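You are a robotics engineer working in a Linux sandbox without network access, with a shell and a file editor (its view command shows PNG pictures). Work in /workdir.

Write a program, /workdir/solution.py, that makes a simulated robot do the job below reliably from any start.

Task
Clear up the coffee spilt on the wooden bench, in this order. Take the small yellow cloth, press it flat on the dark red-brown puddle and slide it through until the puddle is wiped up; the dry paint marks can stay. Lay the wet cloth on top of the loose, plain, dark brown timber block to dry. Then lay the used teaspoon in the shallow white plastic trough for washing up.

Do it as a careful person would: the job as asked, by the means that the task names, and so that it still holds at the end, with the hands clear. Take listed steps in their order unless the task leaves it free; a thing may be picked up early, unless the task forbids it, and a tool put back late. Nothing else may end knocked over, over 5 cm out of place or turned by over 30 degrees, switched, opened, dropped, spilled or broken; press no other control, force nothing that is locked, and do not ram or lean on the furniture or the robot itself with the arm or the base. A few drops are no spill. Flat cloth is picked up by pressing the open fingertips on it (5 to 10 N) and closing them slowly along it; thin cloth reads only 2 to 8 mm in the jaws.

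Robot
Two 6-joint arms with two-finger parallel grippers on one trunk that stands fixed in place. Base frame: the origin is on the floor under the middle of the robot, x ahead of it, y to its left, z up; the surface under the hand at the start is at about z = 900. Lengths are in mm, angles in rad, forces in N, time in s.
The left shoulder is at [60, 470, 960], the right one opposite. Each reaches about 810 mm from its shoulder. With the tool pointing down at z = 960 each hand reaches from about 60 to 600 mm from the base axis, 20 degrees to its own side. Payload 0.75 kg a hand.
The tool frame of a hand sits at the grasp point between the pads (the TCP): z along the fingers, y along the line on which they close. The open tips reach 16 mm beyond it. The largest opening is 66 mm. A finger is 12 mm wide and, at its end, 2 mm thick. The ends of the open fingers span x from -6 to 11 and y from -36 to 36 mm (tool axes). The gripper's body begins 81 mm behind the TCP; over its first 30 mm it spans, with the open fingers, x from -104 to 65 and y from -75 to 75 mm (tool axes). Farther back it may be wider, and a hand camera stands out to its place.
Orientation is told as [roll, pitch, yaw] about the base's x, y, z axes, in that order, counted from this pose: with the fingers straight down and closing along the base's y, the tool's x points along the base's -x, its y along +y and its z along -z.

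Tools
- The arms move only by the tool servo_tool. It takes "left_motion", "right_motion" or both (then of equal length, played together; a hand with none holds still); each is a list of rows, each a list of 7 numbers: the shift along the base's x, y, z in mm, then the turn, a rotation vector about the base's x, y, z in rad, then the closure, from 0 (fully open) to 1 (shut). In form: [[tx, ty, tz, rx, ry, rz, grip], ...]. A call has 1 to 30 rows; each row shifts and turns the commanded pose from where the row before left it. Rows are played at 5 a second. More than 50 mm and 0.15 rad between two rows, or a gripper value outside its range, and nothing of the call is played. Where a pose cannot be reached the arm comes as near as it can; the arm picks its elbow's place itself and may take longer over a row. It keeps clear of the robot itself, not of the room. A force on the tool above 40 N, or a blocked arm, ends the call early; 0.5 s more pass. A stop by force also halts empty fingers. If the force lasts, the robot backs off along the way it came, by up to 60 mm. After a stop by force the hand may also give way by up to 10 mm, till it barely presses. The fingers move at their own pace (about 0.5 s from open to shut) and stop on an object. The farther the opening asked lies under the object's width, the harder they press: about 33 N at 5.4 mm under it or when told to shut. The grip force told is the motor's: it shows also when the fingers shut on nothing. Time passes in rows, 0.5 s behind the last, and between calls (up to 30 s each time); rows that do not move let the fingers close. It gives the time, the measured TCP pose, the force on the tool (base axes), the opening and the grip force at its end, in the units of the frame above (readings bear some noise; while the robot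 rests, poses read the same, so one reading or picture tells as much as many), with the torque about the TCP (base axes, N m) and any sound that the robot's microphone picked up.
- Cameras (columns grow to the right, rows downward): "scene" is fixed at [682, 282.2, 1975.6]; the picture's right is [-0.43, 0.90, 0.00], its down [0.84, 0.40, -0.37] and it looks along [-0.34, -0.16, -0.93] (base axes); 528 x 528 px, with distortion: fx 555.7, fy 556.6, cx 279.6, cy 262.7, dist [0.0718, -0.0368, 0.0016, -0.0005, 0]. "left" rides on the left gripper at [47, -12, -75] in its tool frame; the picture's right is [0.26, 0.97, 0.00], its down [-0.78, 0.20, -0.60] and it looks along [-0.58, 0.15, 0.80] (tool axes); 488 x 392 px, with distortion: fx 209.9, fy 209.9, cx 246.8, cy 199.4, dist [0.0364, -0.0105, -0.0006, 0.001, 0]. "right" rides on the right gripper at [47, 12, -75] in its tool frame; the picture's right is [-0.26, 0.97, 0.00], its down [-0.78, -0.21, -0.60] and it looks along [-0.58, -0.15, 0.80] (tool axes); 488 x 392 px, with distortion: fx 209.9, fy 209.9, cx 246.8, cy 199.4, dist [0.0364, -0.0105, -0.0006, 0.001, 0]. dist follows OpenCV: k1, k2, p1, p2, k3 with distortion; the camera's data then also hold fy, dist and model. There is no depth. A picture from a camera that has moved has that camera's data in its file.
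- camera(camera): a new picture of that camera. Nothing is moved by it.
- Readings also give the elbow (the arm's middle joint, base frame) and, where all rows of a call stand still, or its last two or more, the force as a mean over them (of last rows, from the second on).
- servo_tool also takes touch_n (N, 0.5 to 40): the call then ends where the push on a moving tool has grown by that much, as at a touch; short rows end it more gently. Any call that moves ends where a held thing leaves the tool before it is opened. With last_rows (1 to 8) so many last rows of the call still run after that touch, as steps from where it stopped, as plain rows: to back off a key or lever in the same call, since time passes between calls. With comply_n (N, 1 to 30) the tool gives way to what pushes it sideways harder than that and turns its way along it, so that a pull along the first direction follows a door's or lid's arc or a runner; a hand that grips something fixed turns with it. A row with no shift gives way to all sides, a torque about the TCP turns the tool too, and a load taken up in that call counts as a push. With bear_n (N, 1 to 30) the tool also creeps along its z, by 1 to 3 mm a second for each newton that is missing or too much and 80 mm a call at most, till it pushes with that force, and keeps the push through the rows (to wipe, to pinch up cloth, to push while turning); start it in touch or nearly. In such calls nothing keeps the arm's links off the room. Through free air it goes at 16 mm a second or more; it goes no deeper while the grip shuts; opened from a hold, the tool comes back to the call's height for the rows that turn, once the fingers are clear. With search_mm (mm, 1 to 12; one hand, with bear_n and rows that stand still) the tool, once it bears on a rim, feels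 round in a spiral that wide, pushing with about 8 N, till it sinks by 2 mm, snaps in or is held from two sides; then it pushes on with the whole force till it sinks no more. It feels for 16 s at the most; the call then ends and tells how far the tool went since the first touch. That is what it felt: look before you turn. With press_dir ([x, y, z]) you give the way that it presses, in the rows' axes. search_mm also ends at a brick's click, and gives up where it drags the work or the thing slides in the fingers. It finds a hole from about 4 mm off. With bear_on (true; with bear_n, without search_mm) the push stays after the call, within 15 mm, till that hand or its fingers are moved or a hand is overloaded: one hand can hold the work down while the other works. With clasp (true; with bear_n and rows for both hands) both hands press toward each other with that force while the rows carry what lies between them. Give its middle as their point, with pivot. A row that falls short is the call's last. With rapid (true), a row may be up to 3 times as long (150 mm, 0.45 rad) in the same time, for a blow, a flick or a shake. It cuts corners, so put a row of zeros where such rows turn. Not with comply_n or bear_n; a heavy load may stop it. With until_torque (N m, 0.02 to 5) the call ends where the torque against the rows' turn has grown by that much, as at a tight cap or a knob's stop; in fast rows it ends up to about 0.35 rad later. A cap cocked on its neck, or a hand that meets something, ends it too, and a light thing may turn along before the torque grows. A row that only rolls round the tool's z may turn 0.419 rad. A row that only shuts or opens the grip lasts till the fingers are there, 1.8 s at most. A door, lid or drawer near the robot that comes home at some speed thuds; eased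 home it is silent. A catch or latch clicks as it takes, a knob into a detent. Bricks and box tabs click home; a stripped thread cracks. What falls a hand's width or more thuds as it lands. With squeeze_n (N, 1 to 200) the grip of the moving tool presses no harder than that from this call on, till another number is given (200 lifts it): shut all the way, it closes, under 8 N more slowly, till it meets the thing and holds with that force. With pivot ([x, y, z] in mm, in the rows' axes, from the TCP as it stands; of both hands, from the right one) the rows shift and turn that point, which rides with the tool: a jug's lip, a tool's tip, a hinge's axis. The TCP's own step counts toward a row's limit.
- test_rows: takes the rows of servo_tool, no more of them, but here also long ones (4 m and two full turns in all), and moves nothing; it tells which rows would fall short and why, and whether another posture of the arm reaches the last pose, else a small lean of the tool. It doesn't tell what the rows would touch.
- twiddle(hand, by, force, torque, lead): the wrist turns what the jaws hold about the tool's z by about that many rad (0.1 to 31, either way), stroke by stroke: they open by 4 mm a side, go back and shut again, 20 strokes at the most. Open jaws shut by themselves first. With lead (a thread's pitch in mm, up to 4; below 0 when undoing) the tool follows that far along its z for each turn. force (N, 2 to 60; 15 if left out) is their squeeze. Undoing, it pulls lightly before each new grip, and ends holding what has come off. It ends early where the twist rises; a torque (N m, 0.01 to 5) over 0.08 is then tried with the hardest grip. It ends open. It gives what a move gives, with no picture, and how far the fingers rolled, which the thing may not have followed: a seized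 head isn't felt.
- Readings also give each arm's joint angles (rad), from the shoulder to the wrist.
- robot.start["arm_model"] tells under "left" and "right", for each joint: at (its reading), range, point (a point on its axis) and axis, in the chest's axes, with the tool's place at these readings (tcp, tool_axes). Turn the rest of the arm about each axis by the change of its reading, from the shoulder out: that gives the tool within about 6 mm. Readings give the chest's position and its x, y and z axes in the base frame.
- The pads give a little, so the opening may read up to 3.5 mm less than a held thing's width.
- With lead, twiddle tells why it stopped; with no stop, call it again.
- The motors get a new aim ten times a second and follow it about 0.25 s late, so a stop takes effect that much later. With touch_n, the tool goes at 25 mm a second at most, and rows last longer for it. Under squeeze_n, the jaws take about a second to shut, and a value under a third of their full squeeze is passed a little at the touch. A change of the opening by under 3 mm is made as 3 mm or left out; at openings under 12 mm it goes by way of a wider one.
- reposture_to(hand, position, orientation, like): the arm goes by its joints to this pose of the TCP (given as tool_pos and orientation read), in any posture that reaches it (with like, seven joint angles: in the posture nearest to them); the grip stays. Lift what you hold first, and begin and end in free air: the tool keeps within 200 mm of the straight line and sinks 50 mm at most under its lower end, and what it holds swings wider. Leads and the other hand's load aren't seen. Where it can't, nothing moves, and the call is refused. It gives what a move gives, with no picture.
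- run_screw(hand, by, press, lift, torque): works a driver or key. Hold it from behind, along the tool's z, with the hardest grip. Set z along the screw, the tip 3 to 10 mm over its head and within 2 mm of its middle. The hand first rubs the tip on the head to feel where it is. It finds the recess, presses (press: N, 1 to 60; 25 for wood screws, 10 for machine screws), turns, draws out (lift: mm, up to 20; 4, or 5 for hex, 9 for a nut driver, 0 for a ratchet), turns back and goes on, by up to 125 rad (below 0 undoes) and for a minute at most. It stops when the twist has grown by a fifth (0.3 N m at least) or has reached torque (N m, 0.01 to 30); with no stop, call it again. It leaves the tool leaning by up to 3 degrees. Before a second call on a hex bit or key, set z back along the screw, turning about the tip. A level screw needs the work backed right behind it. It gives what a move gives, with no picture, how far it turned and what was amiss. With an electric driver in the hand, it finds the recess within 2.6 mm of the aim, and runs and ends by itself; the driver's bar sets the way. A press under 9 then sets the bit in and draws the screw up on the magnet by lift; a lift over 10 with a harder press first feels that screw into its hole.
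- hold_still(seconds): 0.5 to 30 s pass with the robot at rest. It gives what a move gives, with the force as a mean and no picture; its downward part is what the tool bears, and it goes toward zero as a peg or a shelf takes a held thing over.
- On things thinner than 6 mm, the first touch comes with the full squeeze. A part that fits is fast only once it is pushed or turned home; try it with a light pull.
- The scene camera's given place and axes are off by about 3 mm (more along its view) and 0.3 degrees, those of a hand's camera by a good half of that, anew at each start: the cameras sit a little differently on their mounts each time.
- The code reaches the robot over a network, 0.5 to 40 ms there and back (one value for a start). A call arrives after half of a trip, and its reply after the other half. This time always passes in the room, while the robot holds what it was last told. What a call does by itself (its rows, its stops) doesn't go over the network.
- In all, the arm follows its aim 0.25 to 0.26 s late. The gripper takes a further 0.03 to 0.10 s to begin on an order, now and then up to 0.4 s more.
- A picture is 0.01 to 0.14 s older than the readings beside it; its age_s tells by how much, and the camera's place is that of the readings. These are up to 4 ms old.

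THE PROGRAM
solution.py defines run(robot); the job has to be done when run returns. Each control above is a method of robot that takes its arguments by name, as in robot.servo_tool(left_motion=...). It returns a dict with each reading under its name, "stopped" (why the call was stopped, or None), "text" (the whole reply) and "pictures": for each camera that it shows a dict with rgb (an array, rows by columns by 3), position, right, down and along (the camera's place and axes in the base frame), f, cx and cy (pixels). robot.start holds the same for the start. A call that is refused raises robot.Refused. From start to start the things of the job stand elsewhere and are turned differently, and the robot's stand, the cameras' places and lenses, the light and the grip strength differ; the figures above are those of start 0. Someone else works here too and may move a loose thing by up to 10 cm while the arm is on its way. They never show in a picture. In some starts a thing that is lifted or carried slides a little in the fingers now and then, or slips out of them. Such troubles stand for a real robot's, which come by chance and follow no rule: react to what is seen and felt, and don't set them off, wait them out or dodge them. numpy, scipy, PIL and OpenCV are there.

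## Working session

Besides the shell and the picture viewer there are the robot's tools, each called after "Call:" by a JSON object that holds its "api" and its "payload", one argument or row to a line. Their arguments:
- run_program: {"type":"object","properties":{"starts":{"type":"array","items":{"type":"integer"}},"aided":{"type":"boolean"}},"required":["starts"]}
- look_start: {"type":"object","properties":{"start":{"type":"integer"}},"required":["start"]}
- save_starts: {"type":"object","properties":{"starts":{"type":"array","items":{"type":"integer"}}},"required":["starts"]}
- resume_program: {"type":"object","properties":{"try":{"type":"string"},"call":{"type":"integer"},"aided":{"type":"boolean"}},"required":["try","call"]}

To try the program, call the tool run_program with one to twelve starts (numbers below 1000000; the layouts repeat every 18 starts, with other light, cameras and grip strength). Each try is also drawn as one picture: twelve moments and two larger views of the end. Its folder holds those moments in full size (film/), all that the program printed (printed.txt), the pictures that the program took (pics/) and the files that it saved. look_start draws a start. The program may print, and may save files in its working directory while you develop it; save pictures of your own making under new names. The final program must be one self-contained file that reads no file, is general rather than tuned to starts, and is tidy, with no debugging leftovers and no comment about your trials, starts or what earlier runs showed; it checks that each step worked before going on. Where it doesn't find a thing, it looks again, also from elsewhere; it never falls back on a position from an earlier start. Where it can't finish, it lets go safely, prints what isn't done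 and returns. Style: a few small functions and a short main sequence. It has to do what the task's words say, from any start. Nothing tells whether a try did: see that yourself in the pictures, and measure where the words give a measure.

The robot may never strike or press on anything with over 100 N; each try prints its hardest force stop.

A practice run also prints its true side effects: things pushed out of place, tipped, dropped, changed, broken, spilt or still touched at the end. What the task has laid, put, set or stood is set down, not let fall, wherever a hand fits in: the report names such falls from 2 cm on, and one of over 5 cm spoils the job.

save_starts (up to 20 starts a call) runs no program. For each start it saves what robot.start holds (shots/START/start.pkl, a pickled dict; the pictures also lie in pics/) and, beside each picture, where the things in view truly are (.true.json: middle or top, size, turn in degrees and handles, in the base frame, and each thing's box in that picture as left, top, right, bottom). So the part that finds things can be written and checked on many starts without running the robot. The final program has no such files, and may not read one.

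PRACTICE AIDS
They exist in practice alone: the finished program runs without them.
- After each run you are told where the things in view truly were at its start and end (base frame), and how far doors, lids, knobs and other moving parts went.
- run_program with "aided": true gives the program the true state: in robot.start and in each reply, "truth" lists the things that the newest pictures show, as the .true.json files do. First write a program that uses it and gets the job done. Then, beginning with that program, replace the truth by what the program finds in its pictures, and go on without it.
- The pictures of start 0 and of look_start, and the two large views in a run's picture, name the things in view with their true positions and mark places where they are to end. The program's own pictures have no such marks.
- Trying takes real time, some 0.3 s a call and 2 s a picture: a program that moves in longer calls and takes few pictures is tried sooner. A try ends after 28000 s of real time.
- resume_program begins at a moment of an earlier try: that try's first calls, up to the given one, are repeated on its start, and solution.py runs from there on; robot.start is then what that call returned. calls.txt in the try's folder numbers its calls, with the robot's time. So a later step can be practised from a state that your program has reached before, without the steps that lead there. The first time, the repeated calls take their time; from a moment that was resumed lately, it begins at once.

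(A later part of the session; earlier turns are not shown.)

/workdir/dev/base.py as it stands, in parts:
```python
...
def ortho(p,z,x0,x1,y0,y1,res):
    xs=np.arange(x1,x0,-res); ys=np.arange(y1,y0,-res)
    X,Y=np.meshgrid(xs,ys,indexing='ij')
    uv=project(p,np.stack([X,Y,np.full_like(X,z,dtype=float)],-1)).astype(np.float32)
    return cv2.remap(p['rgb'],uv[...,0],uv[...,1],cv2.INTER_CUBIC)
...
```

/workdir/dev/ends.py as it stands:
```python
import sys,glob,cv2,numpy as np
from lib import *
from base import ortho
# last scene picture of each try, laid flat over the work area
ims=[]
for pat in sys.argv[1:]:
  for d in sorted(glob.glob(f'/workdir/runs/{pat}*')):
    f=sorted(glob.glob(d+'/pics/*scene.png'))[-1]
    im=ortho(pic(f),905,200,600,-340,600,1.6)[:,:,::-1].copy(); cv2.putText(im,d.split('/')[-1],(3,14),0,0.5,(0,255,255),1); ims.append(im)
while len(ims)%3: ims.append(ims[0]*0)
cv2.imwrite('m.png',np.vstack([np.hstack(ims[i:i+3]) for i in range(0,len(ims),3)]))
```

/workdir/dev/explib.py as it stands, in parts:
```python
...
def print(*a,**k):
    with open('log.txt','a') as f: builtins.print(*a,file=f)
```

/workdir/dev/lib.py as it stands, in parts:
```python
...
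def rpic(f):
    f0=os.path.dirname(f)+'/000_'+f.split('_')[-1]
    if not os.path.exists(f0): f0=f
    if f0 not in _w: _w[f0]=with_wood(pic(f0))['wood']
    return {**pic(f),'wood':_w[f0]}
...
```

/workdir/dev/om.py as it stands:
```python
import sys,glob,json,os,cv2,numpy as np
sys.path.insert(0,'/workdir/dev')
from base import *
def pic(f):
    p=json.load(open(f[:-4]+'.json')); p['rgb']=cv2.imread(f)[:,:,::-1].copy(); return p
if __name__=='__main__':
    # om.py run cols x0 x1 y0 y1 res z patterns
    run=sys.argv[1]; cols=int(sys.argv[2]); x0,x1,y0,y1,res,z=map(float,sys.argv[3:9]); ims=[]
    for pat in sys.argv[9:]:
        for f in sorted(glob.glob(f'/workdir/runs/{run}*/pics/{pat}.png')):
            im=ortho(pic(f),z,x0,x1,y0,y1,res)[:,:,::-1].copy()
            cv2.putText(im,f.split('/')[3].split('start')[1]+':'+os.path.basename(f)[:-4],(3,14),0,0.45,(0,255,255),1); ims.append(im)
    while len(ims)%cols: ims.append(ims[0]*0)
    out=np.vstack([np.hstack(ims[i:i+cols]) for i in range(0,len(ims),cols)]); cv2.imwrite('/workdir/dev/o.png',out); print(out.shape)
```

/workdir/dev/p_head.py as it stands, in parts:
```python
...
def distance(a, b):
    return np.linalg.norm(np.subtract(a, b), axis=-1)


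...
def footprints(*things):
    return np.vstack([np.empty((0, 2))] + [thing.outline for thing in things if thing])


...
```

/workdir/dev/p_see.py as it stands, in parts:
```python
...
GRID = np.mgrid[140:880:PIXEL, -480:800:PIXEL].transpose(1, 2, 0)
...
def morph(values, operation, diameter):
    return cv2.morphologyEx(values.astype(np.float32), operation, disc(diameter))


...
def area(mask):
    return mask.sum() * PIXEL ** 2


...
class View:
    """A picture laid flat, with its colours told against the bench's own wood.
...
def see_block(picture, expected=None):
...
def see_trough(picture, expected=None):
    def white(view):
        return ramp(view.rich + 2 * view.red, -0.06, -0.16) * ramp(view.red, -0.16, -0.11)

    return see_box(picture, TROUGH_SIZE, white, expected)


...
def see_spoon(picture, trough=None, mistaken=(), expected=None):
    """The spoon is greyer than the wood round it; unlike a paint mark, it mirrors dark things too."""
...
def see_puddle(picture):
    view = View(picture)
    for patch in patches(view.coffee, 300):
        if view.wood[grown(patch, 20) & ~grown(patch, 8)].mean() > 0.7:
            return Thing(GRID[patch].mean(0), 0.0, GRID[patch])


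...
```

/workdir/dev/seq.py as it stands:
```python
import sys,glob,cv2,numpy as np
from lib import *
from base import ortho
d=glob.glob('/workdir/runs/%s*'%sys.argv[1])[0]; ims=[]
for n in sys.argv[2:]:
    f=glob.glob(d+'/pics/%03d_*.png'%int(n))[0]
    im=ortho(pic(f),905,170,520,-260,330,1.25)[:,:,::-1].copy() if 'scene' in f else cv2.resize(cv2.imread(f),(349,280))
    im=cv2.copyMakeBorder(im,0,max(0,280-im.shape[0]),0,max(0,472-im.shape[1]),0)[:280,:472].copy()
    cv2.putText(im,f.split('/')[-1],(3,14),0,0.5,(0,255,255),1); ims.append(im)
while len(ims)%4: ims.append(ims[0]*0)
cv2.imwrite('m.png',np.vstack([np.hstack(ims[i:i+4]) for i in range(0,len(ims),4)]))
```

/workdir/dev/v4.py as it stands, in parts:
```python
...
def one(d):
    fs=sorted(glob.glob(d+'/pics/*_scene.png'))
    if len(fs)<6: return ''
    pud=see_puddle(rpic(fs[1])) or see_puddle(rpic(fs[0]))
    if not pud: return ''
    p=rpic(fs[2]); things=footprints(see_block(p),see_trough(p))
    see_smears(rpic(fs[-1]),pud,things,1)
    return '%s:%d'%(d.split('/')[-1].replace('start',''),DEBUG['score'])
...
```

View /workdir/dev/m.png

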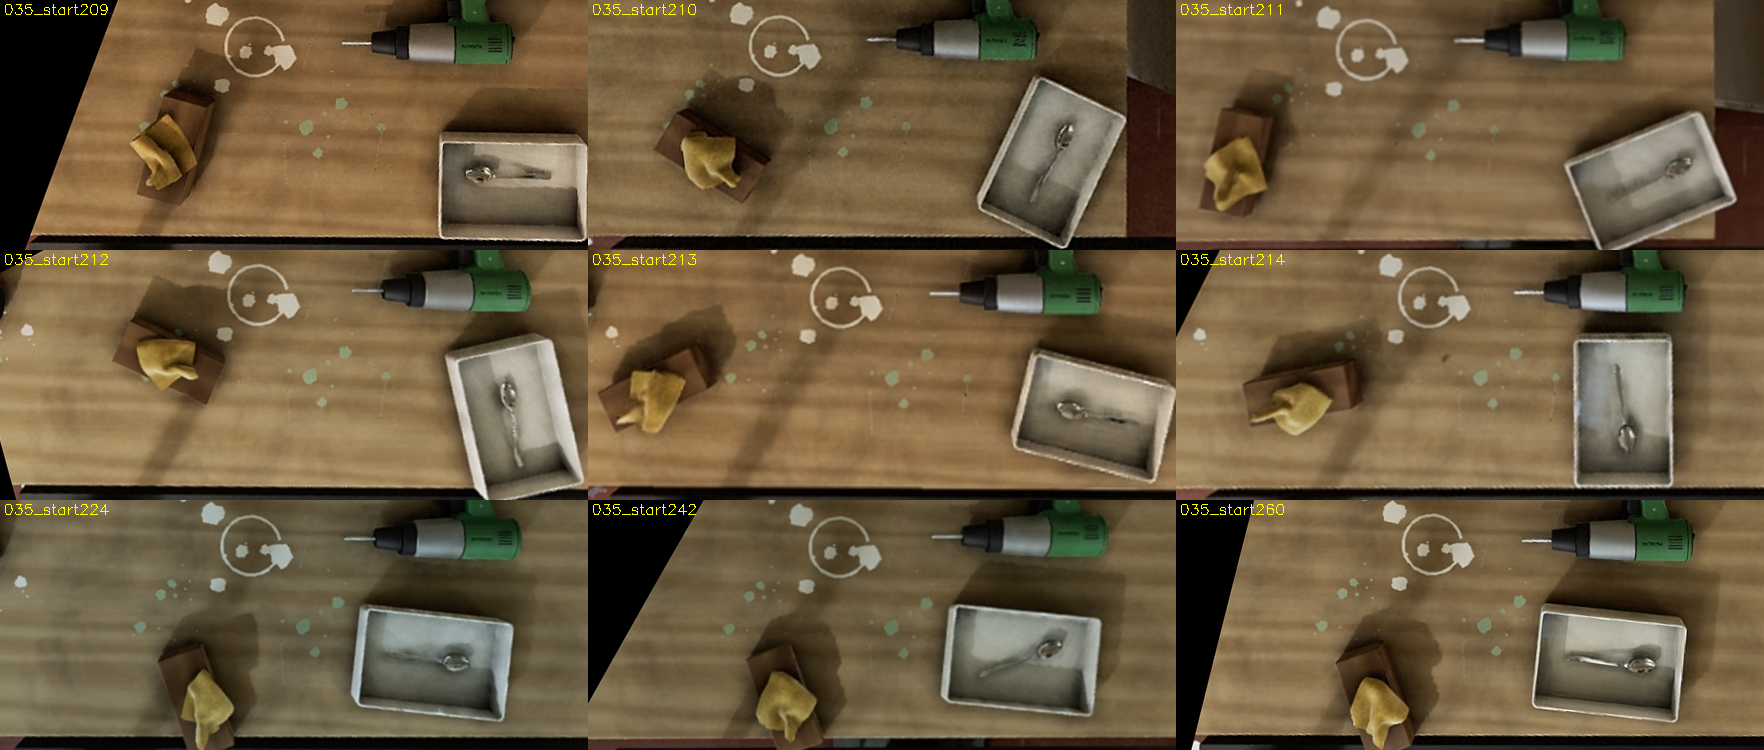

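```bash
cd /workdir/dev; cat > ba.py <<'EOF'
import sys,glob,cv2,numpy as np
from lib import *
from base import ortho
ims=[]
for spec in sys.argv[1:]:
  for d in sorted(glob.glob('/workdir/runs/%s*'%spec)):
    fs=sorted(glob.glob(d+'/pics/*_scene.png')); pud=see_puddle(rpic(fs[1])); x,y=pud.xy
    p=rpic(fs[-1]); v=View(p); near=distance(GRID,pud.xy)<75
    things=footprints(see_block(p),see_trough(p)); near[near]=[distance(things,xy).min(initial=1000)>20 for xy in GRID[near]]
    film=((morph(v.light,cv2.MORPH_BLACKHAT,30)>0.3)&(morph(v.rich,cv2.MORPH_TOPHAT,30)>0.17)&(v.rich>np.median(v.rich[near])+0.1))
    print(d.split('/')[-1],'puddle',4*len(pud.outline),'left',area(near&(v.coffee|film)))
    pair=[ortho(pic(f),900,x-85,x+85,y-85,y+85,0.6)[:,:,::-1].copy() for f in (fs[1],fs[-1])]
    cv2.putText(pair[0],d.split('/')[-1],(3,14),0,0.5,(0,255,255),1); ims.append(np.hstack(pair))
while len(ims)%3: ims.append(ims[0]*0)
cv2.imwrite('m.png',np.vstack([np.hstack(ims[i:i+3]) for i in range(0,len(ims),3)]))
EOF
python3 ba.py 035
```

```text
035_start209 puddle 1640 left 0.0
035_start210 puddle 1860 left 0.0
035_start211 puddle 1524 left 0.0
035_start212 puddle 960 left 0.0
035_start213 puddle 1288 left 0.0
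035_start214 puddle 1024 left 16.0
035_start224 puddle 1676 left 0.0
035_start242 puddle 1624 left 0.0
035_start260 puddle 1536 left 0.0
```

View /workdir/dev/m.png

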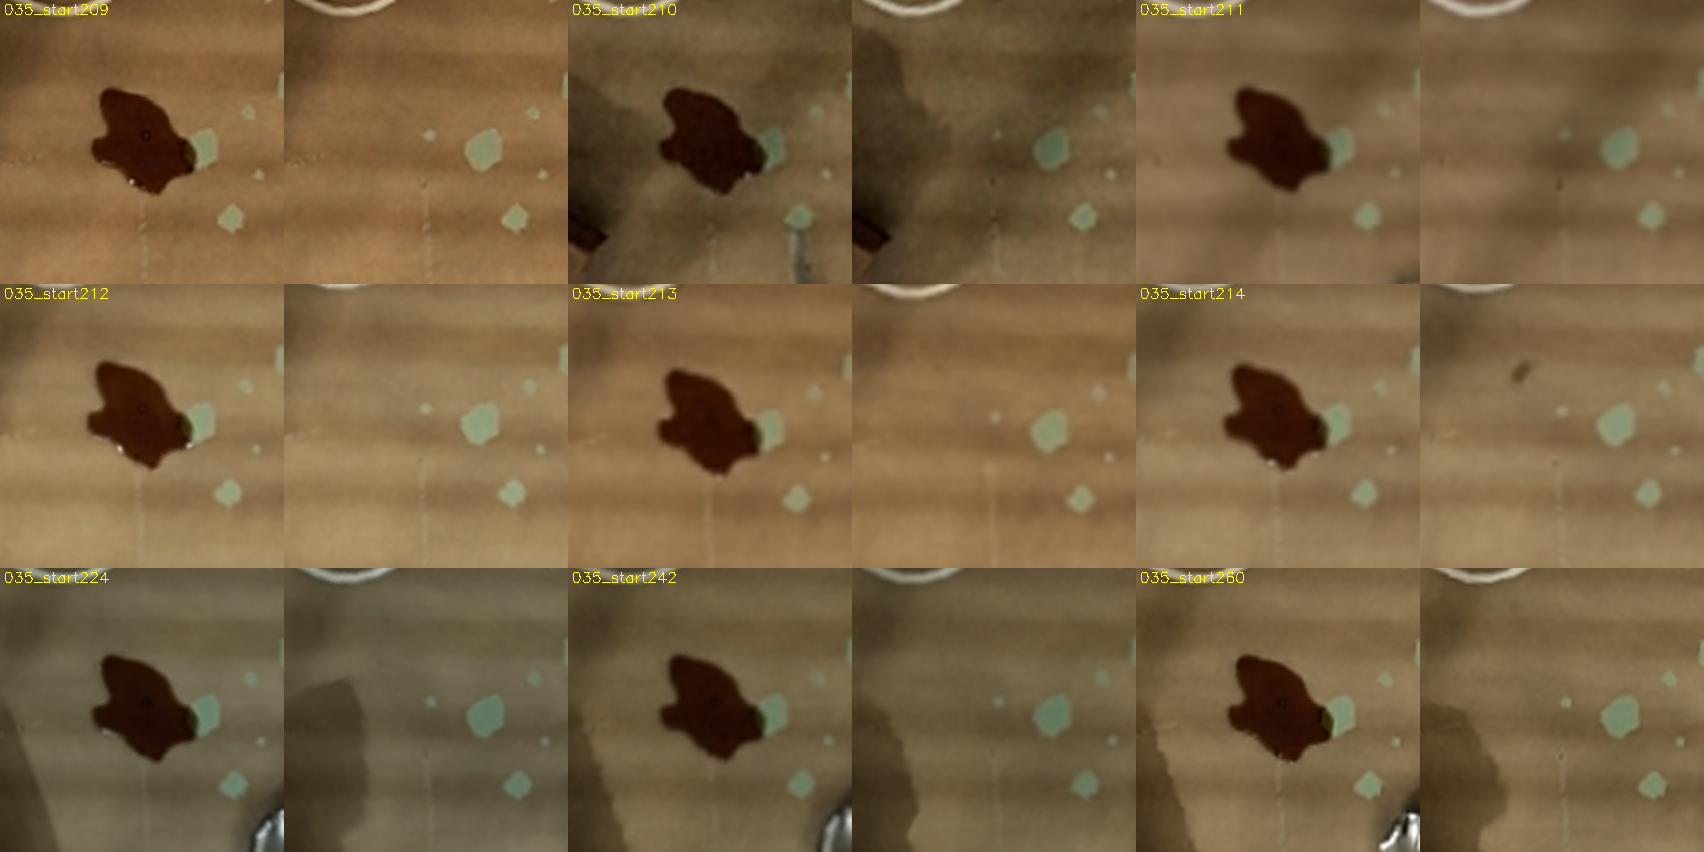

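```bash
cd /workdir/dev; cat > ba2.py <<'EOF'
import sys,glob,cv2,numpy as np,pickle
from lib import *
from multiprocessing import Pool
cv2.setNumThreads(1)
def one(d):
    fs=sorted(glob.glob(d+'/pics/*_scene.png'))
    if len(fs)<9: return
    pud=see_puddle(rpic(fs[1]))
    if not pud: return
    p=rpic(fs[3]); tr=see_trough(p); things=footprints(see_block(p),tr,see_spoon(p,tr)); out=[]
    for f in (fs[4],fs[5],fs[-1]):
        v=View(rpic(f)); near=distance(GRID,pud.xy)<75
        near[near]=[distance(things,xy).min(initial=1000)>20 for xy in GRID[near]]
        dk,rc=morph(v.light,cv2.MORPH_BLACKHAT,30),morph(v.rich,cv2.MORPH_TOPHAT,30)
        a=lambda k1,k2,k3: int(area(near&(v.coffee|(dk>k1)&(rc>k2)&(v.rich>np.median(v.rich[near])+k3))))
        out.append((a(.3,.17,.1),a(.25,.14,.08)))
    return d.split('/')[-1],out
r=[x for x in Pool(2).map(one,sorted(glob.glob('/workdir/runs/02[1-9]*')+glob.glob('/workdir/runs/03[01345]*'))) if x]
print(len(r))
for n,o in r:
    if np.max(o)>0: print(n,o)
EOF
time python3 ba2.py
```

```text
71
021_start97 [(224, 260), (220, 264), (0, 0)]
022_start97 [(4, 8), (4, 16), (4, 12)]
026_start15 [(2044, 2088), (2072, 2104), (0, 0)]
026_start17 [(0, 4), (0, 0), (0, 0)]
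026_start97 [(24, 48), (24, 40), (40, 56)]
029_start17 [(0, 20), (0, 8), (0, 0)]
029_start30 [(0, 16), (0, 0), (0, 0)]
029_start35 [(0, 0), (0, 4), (0, 0)]
030_start99 [(0, 0), (0, 4), (0, 0)]
031_start110 [(0, 0), (0, 0), (128, 192)]
033_start17 [(0, 8), (0, 0), (0, 0)]
033_start26 [(0, 0), (0, 0), (0, 8)]
035_start210 [(0, 16), (0, 0), (0, 8)]
035_start214 [(4, 28), (16, 28), (16, 32)]
real	5m58.149s
user	10m39.720s
sys	0m5.081s
```

Call:
{"api": "run_program", "payload": {
  "starts": [215,216,217,218,219,220,221,222,223,225,226],
  "aided": false
}}

```text
start 215: the program ran to its end; ended at 245 s after 108 calls; force stops 0; side effects: none; picture: runs/036_start215/film.png
truly, at the start (base frame, mm): tack cloth middle [721.0, 222.0, 902.0], its own corners [[766.0, 264.0, 901.0], [762.0, 266.0, 902.0], [762.0, 263.0, 903.0], [765.0, 262.0, 904.0]], 28% lying open; dark timber offcut middle [342.0, 439.0, 922.0], turned -67.0 degrees; teaspoon middle [267.0, 148.0, 907.0], turned -87.0 degrees; paste trough top [390.0, -59.0, 904.0], turned -99.0 degrees; green cordless driver chuck middle [540.0, 75.0, 932.0], turned to 0.0 degrees (shut 0.0, open 360.0)
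truly, at the end (base frame, mm): tack cloth middle [344.0, 456.0, 952.0], its own corners [[360.0, 456.0, 955.0], [359.0, 460.0, 945.0], [383.0, 481.0, 940.0], [388.0, 477.0, 942.0]], 22% lying open; dark timber offcut middle [342.0, 439.0, 922.0], turned -67.0 degrees; teaspoon middle [382.0, -64.0, 911.0], turned -100.0 degrees; paste trough top [390.0, -59.0, 904.0], turned -99.0 degrees; cordless heat gun middle [579.0, 830.0, 932.0], turned 90.0 degrees; cordless heat gun trigger middle [570.0, 790.0, 932.0], slid to -0.0 (shut 0.0, open 9.0); paint tin lid middle [560.0, 1035.0, 1010.0], turned -90.0 degrees; tool battery middle [701.0, 775.0, 932.0], turned 90.0 degrees
truly, parts that move: green cordless driver chuck turns from 0 (shut) to 360 (open) degrees: 0 at the start, 0 to 0 on the way, 0 at the end; cordless heat gun trigger slides from 0 (shut) to 9 (open) mm: -0 at the start, -0 to -0 on the way, -0 at the end; left brass screw slides from 0 (shut) to 25 (open) mm: 0 at the start, 0 to 0 on the way, 0 at the end; second brass screw slides from 0 (shut) to 25 (open) mm: 0 at the start, 0 to 0 on the way, 0 at the end; third brass screw slides from 0 (shut) to 25 (open) mm: 0 at the start, 0 to 0 on the way, 0 at the end; rusty screw slides from 0 (shut) to 25 (open) mm: 25 at the start, 25 to 25 on the way, 25 at the end; battery release latch turns from 0 (shut) to 13 (open) degrees: -0 at the start, -0 to -0 on the way, -0 at the end; green cordless driver trigger slides from 0 (shut) to 9 (open) mm: -0 at the start, -0 to -0 on the way, -0 at the end

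start 216: the program ran to its end; ended at 241 s after 113 calls; force stops 0; side effects: none; picture: runs/036_start216/film.png
truly, at the start (base frame, mm): tack cloth middle [721.0, 121.0, 902.0], its own corners [[766.0, 164.0, 901.0], [762.0, 165.0, 902.0], [762.0, 163.0, 903.0], [765.0, 161.0, 904.0]], 28% lying open; dark timber offcut middle [308.0, 440.0, 922.0], turned 139.0 degrees; teaspoon middle [291.0, -9.0, 907.0], turned -64.0 degrees; paste trough top [324.0, -263.0, 904.0], turned -45.0 degrees; paste trough middle [324.0, -263.0, 925.0], turned -45.0 degrees; green cordless driver chuck middle [540.0, -26.0, 932.0], turned to 0.0 degrees (shut 0.0, open 360.0); green cordless driver middle [604.0, -128.0, 932.0], turned 90.0 degrees; green cordless driver trigger middle [595.0, -120.0, 932.0], slid to -0.0 (shut 0.0, open 9.0)
truly, at the end (base frame, mm): tack cloth middle [296.0, 439.0, 954.0], its own corners [[303.0, 429.0, 945.0], [302.0, 444.0, 946.0], [319.0, 481.0, 945.0], [323.0, 479.0, 946.0]], 18% lying open; dark timber offcut middle [308.0, 440.0, 922.0], turned 139.0 degrees; teaspoon middle [319.0, -262.0, 911.0], turned 115.0 degrees; paste trough top [321.0, -266.0, 904.0], turned -45.0 degrees; cordless heat gun middle [579.0, 730.0, 932.0], turned 90.0 degrees; cordless heat gun trigger middle [570.0, 690.0, 932.0], slid to -0.0 (shut 0.0, open 9.0)
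truly, parts that move: green cordless driver chuck turns from 0 (shut) to 360 (open) degrees: 0 at the start, 0 to 0 on the way, 0 at the end; green cordless driver trigger slides from 0 (shut) to 9 (open) mm: -0 at the start, -0 to -0 on the way, -0 at the end; cordless heat gun trigger slides from 0 (shut) to 9 (open) mm: -0 at the start, -0 to -0 on the way, -0 at the end; second brass screw slides from 0 (shut) to 25 (open) mm: 0 at the start, 0 to 0 on the way, 0 at the end; left brass screw slides from 0 (shut) to 25 (open) mm: 0 at the start, 0 to 0 on the way, 0 at the end; third brass screw slides from 0 (shut) to 25 (open) mm: 0 at the start, 0 to 0 on the way, 0 at the end; rusty screw slides from 0 (shut) to 25 (open) mm: 25 at the start, 25 to 25 on the way, 25 at the end; battery release latch turns from 0 (shut) to 13 (open) degrees: -0 at the start, -0 to -0 on the way, -0 at the end

start 217: the program ran to its end; ended at 314 s after 144 calls; force stops 0; side effects: none; picture: runs/036_start217/film.png
truly, at the start (base frame, mm): tack cloth middle [721.0, 172.0, 902.0], its own corners [[766.0, 214.0, 901.0], [762.0, 216.0, 902.0], [762.0, 213.0, 903.0], [765.0, 212.0, 904.0]], 28% lying open; dark timber offcut middle [273.0, 330.0, 922.0], turned -95.0 degrees; teaspoon middle [292.0, 136.0, 907.0], turned 106.0 degrees; paste trough top [366.0, -94.0, 904.0], turned -165.0 degrees; green cordless driver chuck middle [540.0, 25.0, 932.0], turned to 0.0 degrees (shut 0.0, open 360.0)
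truly, at the end (base frame, mm): tack cloth middle [277.0, 341.0, 955.0], its own corners [[289.0, 332.0, 945.0], [303.0, 342.0, 946.0], [322.0, 351.0, 943.0], [322.0, 346.0, 944.0]], 19% lying open; dark timber offcut middle [273.0, 330.0, 922.0], turned -95.0 degrees; teaspoon middle [358.0, -106.0, 911.0], turned 10.0 degrees; paste trough top [366.0, -94.0, 904.0], turned -165.0 degrees; cordless heat gun middle [579.0, 780.0, 932.0], turned 90.0 degrees; cordless heat gun trigger middle [570.0, 740.0, 932.0], slid to -0.0 (shut 0.0, open 9.0); sage paint tin middle [560.0, 985.0, 953.0], turned -90.0 degrees; tool battery middle [701.0, 725.0, 932.0], turned 90.0 degrees; work glove middle [670.0, -880.0, 938.0]
truly, parts that move: green cordless driver chuck turns from 0 (shut) to 360 (open) degrees: 0 at the start, 0 to 0 on the way, 0 at the end; cordless heat gun trigger slides from 0 (shut) to 9 (open) mm: -0 at the start, -0 to -0 on the way, -0 at the end; left brass screw slides from 0 (shut) to 25 (open) mm: 0 at the start, 0 to 0 on the way, 0 at the end; second brass screw slides from 0 (shut) to 25 (open) mm: 0 at the start, 0 to 0 on the way, 0 at the end; third brass screw slides from 0 (shut) to 25 (open) mm: 0 at the start, 0 to 0 on the way, 0 at the end; battery release latch turns from 0 (shut) to 13 (open) degrees: -0 at the start, -0 to -0 on the way, -0 at the end; green cordless driver trigger slides from 0 (shut) to 9 (open) mm: -0 at the start, -0 to -0 on the way, -0 at the end; green cordless driver direction switch turns from -12 (shut) to 12 (open) degrees: -12 at the start, -12 to -12 on the way, -12 at the end

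start 218: the program ran to its end; ended at 398 s after 183 calls; force stops 0; side effects: none; picture: runs/036_start218/film.png
truly, at the start (base frame, mm): tack cloth middle [721.0, 172.0, 902.0], its own corners [[766.0, 214.0, 901.0], [762.0, 216.0, 902.0], [762.0, 213.0, 903.0], [765.0, 212.0, 904.0]], 28% lying open; dark timber offcut middle [356.0, 473.0, 922.0], turned 120.0 degrees; teaspoon middle [274.0, 135.0, 907.0], turned 171.0 degrees; paste trough top [331.0, -68.0, 904.0], turned 170.0 degrees; cordless heat gun middle [579.0, 780.0, 932.0], turned 90.0 degrees; cordless heat gun trigger middle [570.0, 740.0, 932.0], slid to -0.0 (shut 0.0, open 9.0)
truly, at the end (base frame, mm): tack cloth middle [349.0, 473.0, 956.0], its own corners [[346.0, 488.0, 946.0], [353.0, 484.0, 946.0], [359.0, 488.0, 946.0], [389.0, 500.0, 943.0]], 18% lying open; dark timber offcut middle [356.0, 473.0, 922.0], turned 120.0 degrees; teaspoon middle [323.0, -66.0, 911.0], turned -11.0 degrees; paste trough top [331.0, -69.0, 904.0], turned 170.0 degrees; cordless heat gun middle [579.0, 780.0, 932.0], turned 90.0 degrees; cordless heat gun trigger middle [570.0, 740.0, 932.0], slid to -0.0 (shut 0.0, open 9.0); tool battery middle [701.0, 725.0, 932.0], turned 90.0 degrees; work glove middle [680.0, -824.0, 923.0]; work glove middle [670.0, -880.0, 938.0]
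truly, parts that move: cordless heat gun trigger slides from 0 (shut) to 9 (open) mm: -0 at the start, -0 to -0 on the way, -0 at the end; left brass screw slides from 0 (shut) to 25 (open) mm: 0 at the start, 0 to 0 on the way, 0 at the end; second brass screw slides from 0 (shut) to 25 (open) mm: 0 at the start, 0 to 0 on the way, 0 at the end; third brass screw slides from 0 (shut) to 25 (open) mm: 0 at the start, 0 to 0 on the way, 0 at the end; green cordless driver chuck turns from 0 (shut) to 360 (open) degrees: 0 at the start, 0 to 0 on the way, 0 at the end; battery release latch turns from 0 (shut) to 13 (open) degrees: -0 at the start, -0 to -0 on the way, -0 at the end; green cordless driver trigger slides from 0 (shut) to 9 (open) mm: -0 at the start, -0 to -0 on the way, -0 at the end; battery release latch turns from 0 (shut) to 13 (open) degrees: -0 at the start, -0 to -0 on the way, -0 at the end

start 219: the program ran to its end; ended at 314 s after 146 calls; force stops 0; side effects: none; picture: runs/036_start219/film.png
truly, at the start (base frame, mm): tack cloth middle [721.0, 172.0, 902.0], its own corners [[766.0, 214.0, 901.0], [762.0, 216.0, 902.0], [762.0, 213.0, 903.0], [765.0, 212.0, 904.0]], 28% lying open; dark timber offcut middle [421.0, 456.0, 922.0], turned -57.0 degrees; teaspoon middle [292.0, 176.0, 907.0], turned 115.0 degrees; paste trough top [285.0, -128.0, 904.0], turned -84.0 degrees; paste trough middle [285.0, -128.0, 925.0], turned -84.0 degrees
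truly, at the end (base frame, mm): tack cloth middle [420.0, 459.0, 953.0], its own corners [[437.0, 451.0, 947.0], [436.0, 451.0, 946.0], [456.0, 478.0, 943.0], [460.0, 479.0, 942.0]], 18% lying open; dark timber offcut middle [421.0, 456.0, 922.0], turned -57.0 degrees; teaspoon middle [280.0, -149.0, 911.0], turned 81.0 degrees; paste trough top [285.0, -128.0, 904.0], turned -84.0 degrees; cordless heat gun middle [579.0, 780.0, 932.0], turned 90.0 degrees; cordless heat gun trigger middle [570.0, 740.0, 932.0], slid to -0.0 (shut 0.0, open 9.0); tool battery middle [701.0, 725.0, 932.0], turned 90.0 degrees; work glove middle [670.0, -880.0, 938.0]
truly, parts that move: cordless heat gun trigger slides from 0 (shut) to 9 (open) mm: -0 at the start, -0 to -0 on the way, -0 at the end; second brass screw slides from 0 (shut) to 25 (open) mm: 0 at the start, 0 to 0 on the way, 0 at the end; left brass screw slides from 0 (shut) to 25 (open) mm: 0 at the start, 0 to 0 on the way, 0 at the end; third brass screw slides from 0 (shut) to 25 (open) mm: 0 at the start, 0 to 0 on the way, 0 at the end; green cordless driver chuck turns from 0 (shut) to 360 (open) degrees: 0 at the start, 0 to 0 on the way, 0 at the end; battery release latch turns from 0 (shut) to 13 (open) degrees: -0 at the start, -0 to -0 on the way, -0 at the end; green cordless driver trigger slides from 0 (shut) to 9 (open) mm: -0 at the start, -0 to -0 on the way, -0 at the end; green cordless driver direction switch turns from -12 (shut) to 12 (open) degrees: -12 at the start, -12 to -12 on the way, -12 at the end

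start 220: the program ran to its end; ended at 321 s after 148 calls; force stops 0; side effects: none; picture: runs/036_start220/film.png
truly, at the start (base frame, mm): tack cloth middle [721.0, 122.0, 902.0], its own corners [[766.0, 164.0, 901.0], [762.0, 166.0, 902.0], [762.0, 163.0, 903.0], [765.0, 162.0, 904.0]], 28% lying open; dark timber offcut middle [343.0, 436.0, 922.0], turned -64.0 degrees; teaspoon middle [275.0, 180.0, 907.0], turned 54.0 degrees; paste trough top [316.0, -146.0, 904.0], turned 178.0 degrees; paste trough middle [316.0, -146.0, 925.0], turned 178.0 degrees; cordless heat gun middle [579.0, 730.0, 932.0], turned 90.0 degrees
truly, at the end (base frame, mm): tack cloth middle [316.0, 427.0, 957.0], its own corners [[329.0, 448.0, 945.0], [346.0, 445.0, 945.0], [359.0, 455.0, 947.0], [370.0, 432.0, 946.0]], 21% lying open; dark timber offcut middle [343.0, 436.0, 922.0], turned -64.0 degrees; teaspoon middle [298.0, -156.0, 911.0], turned -16.0 degrees; paste trough top [316.0, -145.0, 904.0], turned 178.0 degrees; cordless heat gun middle [579.0, 730.0, 932.0], turned 90.0 degrees
truly, parts that move: left brass screw slides from 0 (shut) to 25 (open) mm: 0 at the start, 0 to 0 on the way, 0 at the end; green cordless driver chuck turns from 0 (shut) to 360 (open) degrees: 0 at the start, 0 to 0 on the way, 0 at the end; battery release latch turns from 0 (shut) to 13 (open) degrees: -0 at the start, -0 to -0 on the way, -0 at the end; green cordless driver trigger slides from 0 (shut) to 9 (open) mm: -0 at the start, -0 to -0 on the way, -0 at the end; second brass screw slides from 0 (shut) to 25 (open) mm: 0 at the start, 0 to 0 on the way, 0 at the end; third brass screw slides from 0 (shut) to 25 (open) mm: 0 at the start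, 0 to 0 on the way, 0 at the end; battery release latch turns from 0 (shut) to 13 (open) degrees: -0 at the start, -0 to -0 on the way, -0 at the end; battery release latch turns from 0 (shut) to 13 (open) degrees: -0 at the start, -0 to -0 on the way, -0 at the end

start 221: the program ran to its end; ended at 245 s after 112 calls; force stops 0; side effects: none; picture: runs/036_start221/film.png
truly, at the start (base frame, mm): tack cloth middle [721.0, 121.0, 902.0], its own corners [[766.0, 164.0, 901.0], [762.0, 165.0, 902.0], [762.0, 163.0, 903.0], [765.0, 161.0, 904.0]], 28% lying open; dark timber offcut middle [451.0, 357.0, 922.0], turned 149.0 degrees; teaspoon middle [388.0, -11.0, 907.0], turned 171.0 degrees; paste trough top [359.0, -217.0, 904.0], turned 18.0 degrees; paste trough middle [359.0, -217.0, 925.0], turned 18.0 degrees; green cordless driver chuck middle [540.0, -26.0, 932.0], turned to 0.0 degrees (shut 0.0, open 360.0); green cordless driver middle [604.0, -128.0, 932.0], turned 90.0 degrees; green cordless driver trigger middle [595.0, -120.0, 932.0], slid to -0.0 (shut 0.0, open 9.0)
truly, at the end (base frame, mm): tack cloth middle [458.0, 357.0, 955.0], its own corners [[441.0, 365.0, 945.0], [457.0, 380.0, 946.0], [462.0, 383.0, 945.0], [469.0, 384.0, 946.0]], 19% lying open; dark timber offcut middle [451.0, 357.0, 922.0], turned 149.0 degrees; teaspoon middle [360.0, -222.0, 911.0], turned -159.0 degrees; paste trough top [359.0, -218.0, 904.0], turned 18.0 degrees; cordless heat gun middle [579.0, 730.0, 932.0], turned 90.0 degrees; tool battery middle [702.0, 675.0, 932.0], turned 90.0 degrees
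truly, parts that move: green cordless driver chuck turns from 0 (shut) to 360 (open) degrees: 0 at the start, 0 to 0 on the way, 0 at the end; green cordless driver trigger slides from 0 (shut) to 9 (open) mm: -0 at the start, -0 to -0 on the way, -0 at the end; left brass screw slides from 0 (shut) to 25 (open) mm: 0 at the start, 0 to 0 on the way, 0 at the end; second brass screw slides from 0 (shut) to 25 (open) mm: 0 at the start, 0 to 0 on the way, 0 at the end; third brass screw slides from 0 (shut) to 25 (open) mm: 0 at the start, 0 to 0 on the way, 0 at the end; battery release latch turns from 0 (shut) to 13 (open) degrees: -0 at the start, -0 to -0 on the way, -0 at the end; green cordless driver direction switch turns from -12 (shut) to 12 (open) degrees: -12 at the start, -12 to -12 on the way, -12 at the end; battery release latch turns from 0 (shut) to 13 (open) degrees: -0 at the start, -0 to -0 on the way, -0 at the end

start 222: the program ran to its end; ended at 264 s after 124 calls; force stops 0; side effects: none; picture: runs/036_start222/film.png
truly, at the start (base frame, mm): tack cloth middle [721.0, 122.0, 902.0], its own corners [[766.0, 164.0, 901.0], [762.0, 166.0, 902.0], [762.0, 163.0, 903.0], [765.0, 162.0, 904.0]], 28% lying open; dark timber offcut middle [480.0, 447.0, 922.0], turned 53.0 degrees; teaspoon middle [255.0, 1.0, 907.0], turned -69.0 degrees; paste trough top [310.0, -192.0, 904.0], turned 180.0 degrees; paste trough middle [310.0, -192.0, 925.0], turned 180.0 degrees; green cordless driver chuck middle [540.0, -25.0, 932.0], turned to 0.0 degrees (shut 0.0, open 360.0)
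truly, at the end (base frame, mm): tack cloth middle [483.0, 445.0, 953.0], its own corners [[478.0, 473.0, 949.0], [455.0, 463.0, 947.0], [447.0, 478.0, 941.0], [450.0, 482.0, 945.0]], 20% lying open; dark timber offcut middle [480.0, 447.0, 922.0], turned 53.0 degrees; teaspoon middle [308.0, -201.0, 911.0], turned 178.0 degrees; paste trough top [310.0, -192.0, 904.0], turned 180.0 degrees; cordless heat gun middle [579.0, 730.0, 932.0], turned 90.0 degrees; cordless heat gun trigger middle [570.0, 690.0, 932.0], slid to -0.0 (shut 0.0, open 9.0)
truly, parts that move: green cordless driver chuck turns from 0 (shut) to 360 (open) degrees: 0 at the start, 0 to 0 on the way, 0 at the end; cordless heat gun trigger slides from 0 (shut) to 9 (open) mm: -0 at the start, -0 to -0 on the way, -0 at the end; left brass screw slides from 0 (shut) to 25 (open) mm: 0 at the start, 0 to 0 on the way, 0 at the end; second brass screw slides from 0 (shut) to 25 (open) mm: 0 at the start, 0 to 0 on the way, 0 at the end; third brass screw slides from 0 (shut) to 25 (open) mm: 0 at the start, 0 to 0 on the way, 0 at the end; battery release latch turns from 0 (shut) to 13 (open) degrees: -0 at the start, -0 to -0 on the way, -0 at the end; green cordless driver trigger slides from 0 (shut) to 9 (open) mm: -0 at the start, -0 to -0 on the way, -0 at the end; battery release latch turns from 0 (shut) to 13 (open) degrees: -0 at the start, -0 to -0 on the way, -0 at the end

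start 223: the program ran to its end; ended at 225 s after 108 calls; force stops 0; side effects: none; picture: runs/036_start223/film.png
truly, at the start (base frame, mm): tack cloth middle [721.0, 121.0, 902.0], its own corners [[766.0, 164.0, 901.0], [762.0, 165.0, 902.0], [762.0, 163.0, 903.0], [765.0, 161.0, 904.0]], 28% lying open; dark timber offcut middle [498.0, 428.0, 922.0], turned 32.0 degrees; teaspoon middle [399.0, -35.0, 907.0], turned 49.0 degrees; paste trough top [344.0, -253.0, 904.0], turned -135.0 degrees; paste trough middle [344.0, -253.0, 925.0], turned -135.0 degrees; green cordless driver chuck middle [540.0, -26.0, 932.0], turned to 0.0 degrees (shut 0.0, open 360.0); green cordless driver middle [604.0, -128.0, 932.0], turned 90.0 degrees; green cordless driver trigger middle [595.0, -120.0, 932.0], slid to -0.0 (shut 0.0, open 9.0)
truly, at the end (base frame, mm): tack cloth middle [493.0, 415.0, 954.0], its own corners [[475.0, 436.0, 945.0], [483.0, 425.0, 947.0], [468.0, 438.0, 946.0], [470.0, 460.0, 949.0]], 20% lying open; dark timber offcut middle [498.0, 428.0, 922.0], turned 32.0 degrees; teaspoon middle [330.0, -267.0, 911.0], turned 49.0 degrees; paste trough top [343.0, -254.0, 904.0], turned -135.0 degrees; cordless heat gun middle [579.0, 730.0, 932.0], turned 90.0 degrees; cordless heat gun trigger middle [570.0, 690.0, 932.0], slid to -0.0 (shut 0.0, open 9.0); paint tin lid middle [560.0, 935.0, 1010.0], turned -90.0 degrees; sage paint tin middle [560.0, 935.0, 953.0], turned -90.0 degrees; tool battery middle [702.0, 675.0, 932.0], turned 90.0 degrees; cordless sander middle [326.0, 1100.0, 969.0], turned 180.0 degrees
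truly, parts that move: green cordless driver chuck turns from 0 (shut) to 360 (open) degrees: 0 at the start, 0 to 0 on the way, 0 at the end; green cordless driver trigger slides from 0 (shut) to 9 (open) mm: -0 at the start, -0 to -0 on the way, -0 at the end; cordless heat gun trigger slides from 0 (shut) to 9 (open) mm: -0 at the start, -0 to -0 on the way, -0 at the end; left brass screw slides from 0 (shut) to 25 (open) mm: 0 at the start, 0 to 0 on the way, 0 at the end; second brass screw slides from 0 (shut) to 25 (open) mm: 0 at the start, 0 to 0 on the way, 0 at the end; third brass screw slides from 0 (shut) to 25 (open) mm: 0 at the start, 0 to 0 on the way, 0 at the end; battery release latch turns from 0 (shut) to 13 (open) degrees: -0 at the start, -0 to -0 on the way, -0 at the end; sanding pad turns from 0 (shut) to 360 (open) degrees: -0 at the start, -0 to -0 on the way, -0 at the end

start 225: the program ran to its end; ended at 231 s after 112 calls; force stops 0; side effects: none; picture: runs/036_start225/film.png
truly, at the start (base frame, mm): tack cloth middle [721.0, 172.0, 902.0], its own corners [[766.0, 214.0, 901.0], [762.0, 216.0, 902.0], [762.0, 213.0, 903.0], [765.0, 212.0, 904.0]], 28% lying open; dark timber offcut middle [391.0, 347.0, 922.0], turned -179.0 degrees; teaspoon middle [274.0, 81.0, 907.0], turned 17.0 degrees; paste trough top [354.0, -137.0, 904.0], turned 177.0 degrees; green cordless driver chuck middle [540.0, 25.0, 932.0], turned to 0.0 degrees (shut 0.0, open 360.0); paste trough middle [354.0, -137.0, 925.0], turned 177.0 degrees
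truly, at the end (base frame, mm): tack cloth middle [395.0, 344.0, 953.0], its own corners [[397.0, 338.0, 947.0], [396.0, 338.0, 946.0], [384.0, 392.0, 939.0], [389.0, 392.0, 940.0]], 20% lying open; dark timber offcut middle [391.0, 347.0, 922.0], turned -179.0 degrees; teaspoon middle [328.0, -141.0, 911.0], turned -3.0 degrees; paste trough top [355.0, -137.0, 904.0], turned 177.0 degrees; cordless heat gun middle [579.0, 780.0, 932.0], turned 90.0 degrees; sage paint tin middle [560.0, 985.0, 953.0], turned -90.0 degrees; work glove middle [680.0, -824.0, 923.0]; work glove middle [670.0, -880.0, 938.0]
truly, parts that move: green cordless driver chuck turns from 0 (shut) to 360 (open) degrees: 0 at the start, 0 to 0 on the way, 0 at the end; left brass screw slides from 0 (shut) to 25 (open) mm: 0 at the start, 0 to 0 on the way, 0 at the end; second brass screw slides from 0 (shut) to 25 (open) mm: 0 at the start, 0 to 0 on the way, 0 at the end; third brass screw slides from 0 (shut) to 25 (open) mm: 0 at the start, 0 to 0 on the way, 0 at the end; rusty screw slides from 0 (shut) to 25 (open) mm: 25 at the start, 25 to 25 on the way, 25 at the end; battery release latch turns from 0 (shut) to 13 (open) degrees: -0 at the start, -0 to -0 on the way, -0 at the end; green cordless driver trigger slides from 0 (shut) to 9 (open) mm: -0 at the start, -0 to -0 on the way, -0 at the end; green cordless driver direction switch turns from -12 (shut) to 12 (open) degrees: -12 at the start, -12 to -12 on the way, -12 at the end

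start 226: the program ran to its end; ended at 321 s after 150 calls; force stops 0; side effects: none; picture: runs/036_start226/film.png
truly, at the start (base frame, mm): tack cloth middle [721.0, 122.0, 902.0], its own corners [[766.0, 164.0, 901.0], [762.0, 166.0, 902.0], [762.0, 163.0, 903.0], [765.0, 162.0, 904.0]], 28% lying open; dark timber offcut middle [498.0, 351.0, 922.0], turned 90.0 degrees; teaspoon middle [269.0, 110.0, 907.0], turned -25.0 degrees; paste trough top [288.0, -193.0, 904.0], turned 80.0 degrees; paste trough middle [288.0, -193.0, 925.0], turned 80.0 degrees; green cordless driver chuck middle [540.0, -25.0, 932.0], turned to 0.0 degrees (shut 0.0, open 360.0); green cordless driver middle [604.0, -128.0, 932.0], turned 90.0 degrees; green cordless driver trigger middle [595.0, -120.0, 932.0], slid to -0.0 (shut 0.0, open 9.0)
truly, at the end (base frame, mm): tack cloth middle [488.0, 358.0, 954.0], its own corners [[503.0, 383.0, 945.0], [514.0, 357.0, 946.0], [510.0, 367.0, 946.0], [517.0, 362.0, 946.0]], 18% lying open; dark timber offcut middle [498.0, 351.0, 922.0], turned 90.0 degrees; teaspoon middle [282.0, -211.0, 911.0], turned -99.0 degrees; paste trough top [287.0, -193.0, 904.0], turned 80.0 degrees; cordless heat gun middle [579.0, 730.0, 932.0], turned 90.0 degrees; cordless heat gun trigger middle [570.0, 690.0, 932.0], slid to -0.0 (shut 0.0, open 9.0); paint tin lid middle [560.0, 935.0, 1010.0], turned -90.0 degrees; sage paint tin middle [560.0, 935.0, 953.0], turned -90.0 degrees; tool battery middle [701.0, 675.0, 932.0], turned 90.0 degrees; cordless sander middle [326.0, 1100.0, 969.0], turned -180.0 degrees
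truly, parts that move: green cordless driver chuck turns from 0 (shut) to 360 (open) degrees: 0 at the start, 0 to 0 on the way, 0 at the end; green cordless driver trigger slides from 0 (shut) to 9 (open) mm: -0 at the start, -0 to -0 on the way, -0 at the end; cordless heat gun trigger slides from 0 (shut) to 9 (open) mm: -0 at the start, -0 to -0 on the way, -0 at the end; left brass screw slides from 0 (shut) to 25 (open) mm: 0 at the start, 0 to 0 on the way, 0 at the end; second brass screw slides from 0 (shut) to 25 (open) mm: 0 at the start, 0 to 0 on the way, 0 at the end; third brass screw slides from 0 (shut) to 25 (open) mm: 0 at the start, 0 to 0 on the way, 0 at the end; battery release latch turns from 0 (shut) to 13 (open) degrees: -0 at the start, -0 to -0 on the way, -0 at the end; sanding pad turns from 0 (shut) to 360 (open) degrees: -0 at the start, -0 to -0 on the way, -0 at the end
```

```bash
cd /workdir/dev; python3 ba.py 036; cp m.png m_ba.png; python3 ends.py 036; cat ../runs/036*/printed.txt; cmp ../solution.py final_v4.py && echo same
```

```text
036_start215 puddle 1540 left 0.0
036_start216 puddle 1548 left 0.0
036_start217 puddle 1704 left 0.0
036_start218 puddle 1692 left 0.0
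036_start219 puddle 1292 left 0.0
036_start220 puddle 1524 left 0.0
036_start221 puddle 1552 left 0.0
036_start222 puddle 1196 left 0.0
036_start223 puddle 1176 left 0.0
036_start225 puddle 1504 left 0.0
036_start226 puddle 892 left 0.0
same
```

View /workdir/dev/m.png

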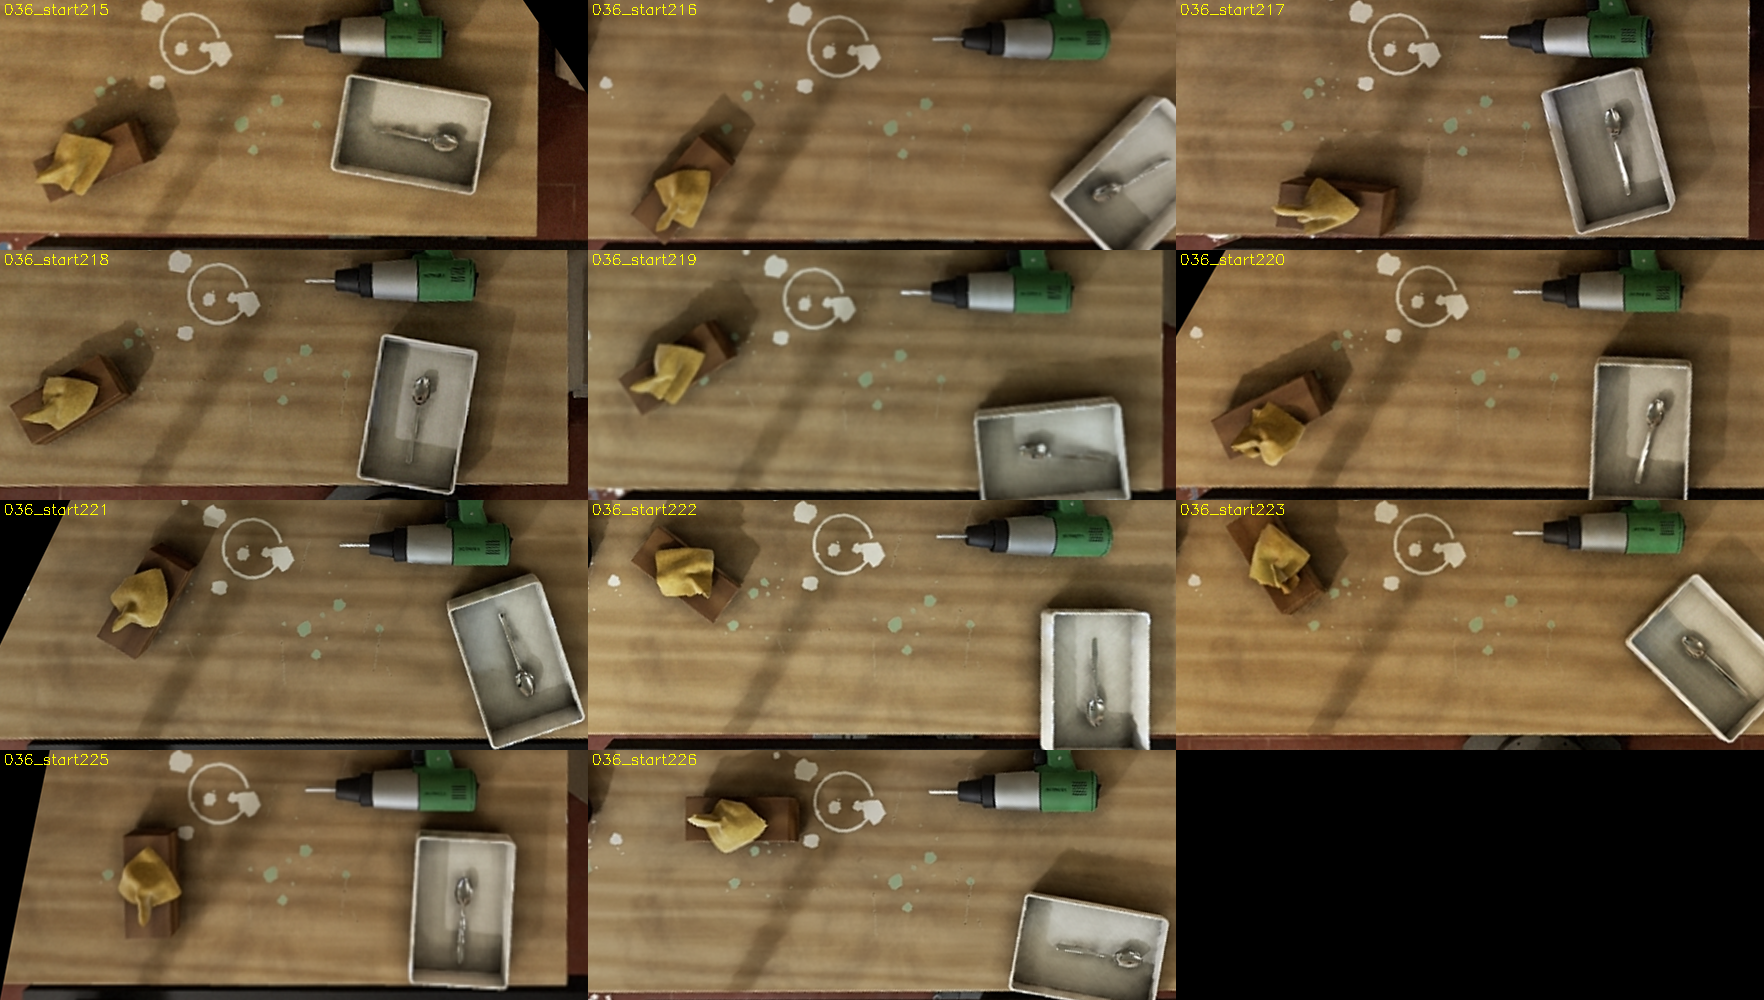

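```bash
cd /workdir/dev; for d in ../runs/035* ../runs/036*; do echo "$(basename $d): $(ls $d/pics/*.png | xargs -n1 basename | grep -v ^000 | sed 's/.*_//;s/\(.\).*/\1/' | tr -d '\n')"; done; python3 seq.py 036_start218 $(ls ../runs/036_start218/pics/*.png | xargs -n1 basename | cut -c1-3 | tail -n +15 | awk 'NR%1==0' | head -20); cd ..; grep -nE "DEBUG|truth|open\(|pickle|imwrite|start [0-9]|trial" solution.py; awk 'length>120' solution.py | wc -l; python3 - <<'EOF'
import ast,re
s=open('/workdir/solution.py').read(); t=ast.parse(s)
names=[n.name for n in ast.walk(t) if isinstance(n,(ast.FunctionDef,ast.ClassDef))]+[x.id for n in t.body if isinstance(n,ast.Assign) for x in n.targets if isinstance(x,ast.Name)]
print('used once only:',[n for n in names if len(re.findall(r'\b'+n+r'\b',s))<2])
EOF
```

```text
035_start209: sssllsslsssssrrrss
035_start210: sssllsslsssssllssssrrrss
035_start211: sssllsslsssssllssssrrrss
035_start212: sssllsslsssssrrrss
035_start213: sssllsslsssssrrrss
035_start214: ssslsslsssssrrrss
035_start224: ssslsslsssssllssssrrrss
035_start242: ssslsslsssssllssssrrrss
035_start260: sssllsslsssssllssssrrrss
036_start215: ssslsslsssssrrrss
036_start216: ssslsslsssssrrrss
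036_start217: ssslsslsssssllssssrrrss
036_start218: ssslsslsssssllssssrrsssrrrss
036_start219: sssllsslsssssllssssrrrss
036_start220: sssllsslsssssllssssrrrss
036_start221: ssslsslsssssrrrss
036_start222: sssllsslsssssrrrrrss
036_start223: ssslsslsssssrrrss
036_start225: ssslsslsssssrrrss
036_start226: sssllsslsssssllssssrrrss
0
used once only: ['run']
```

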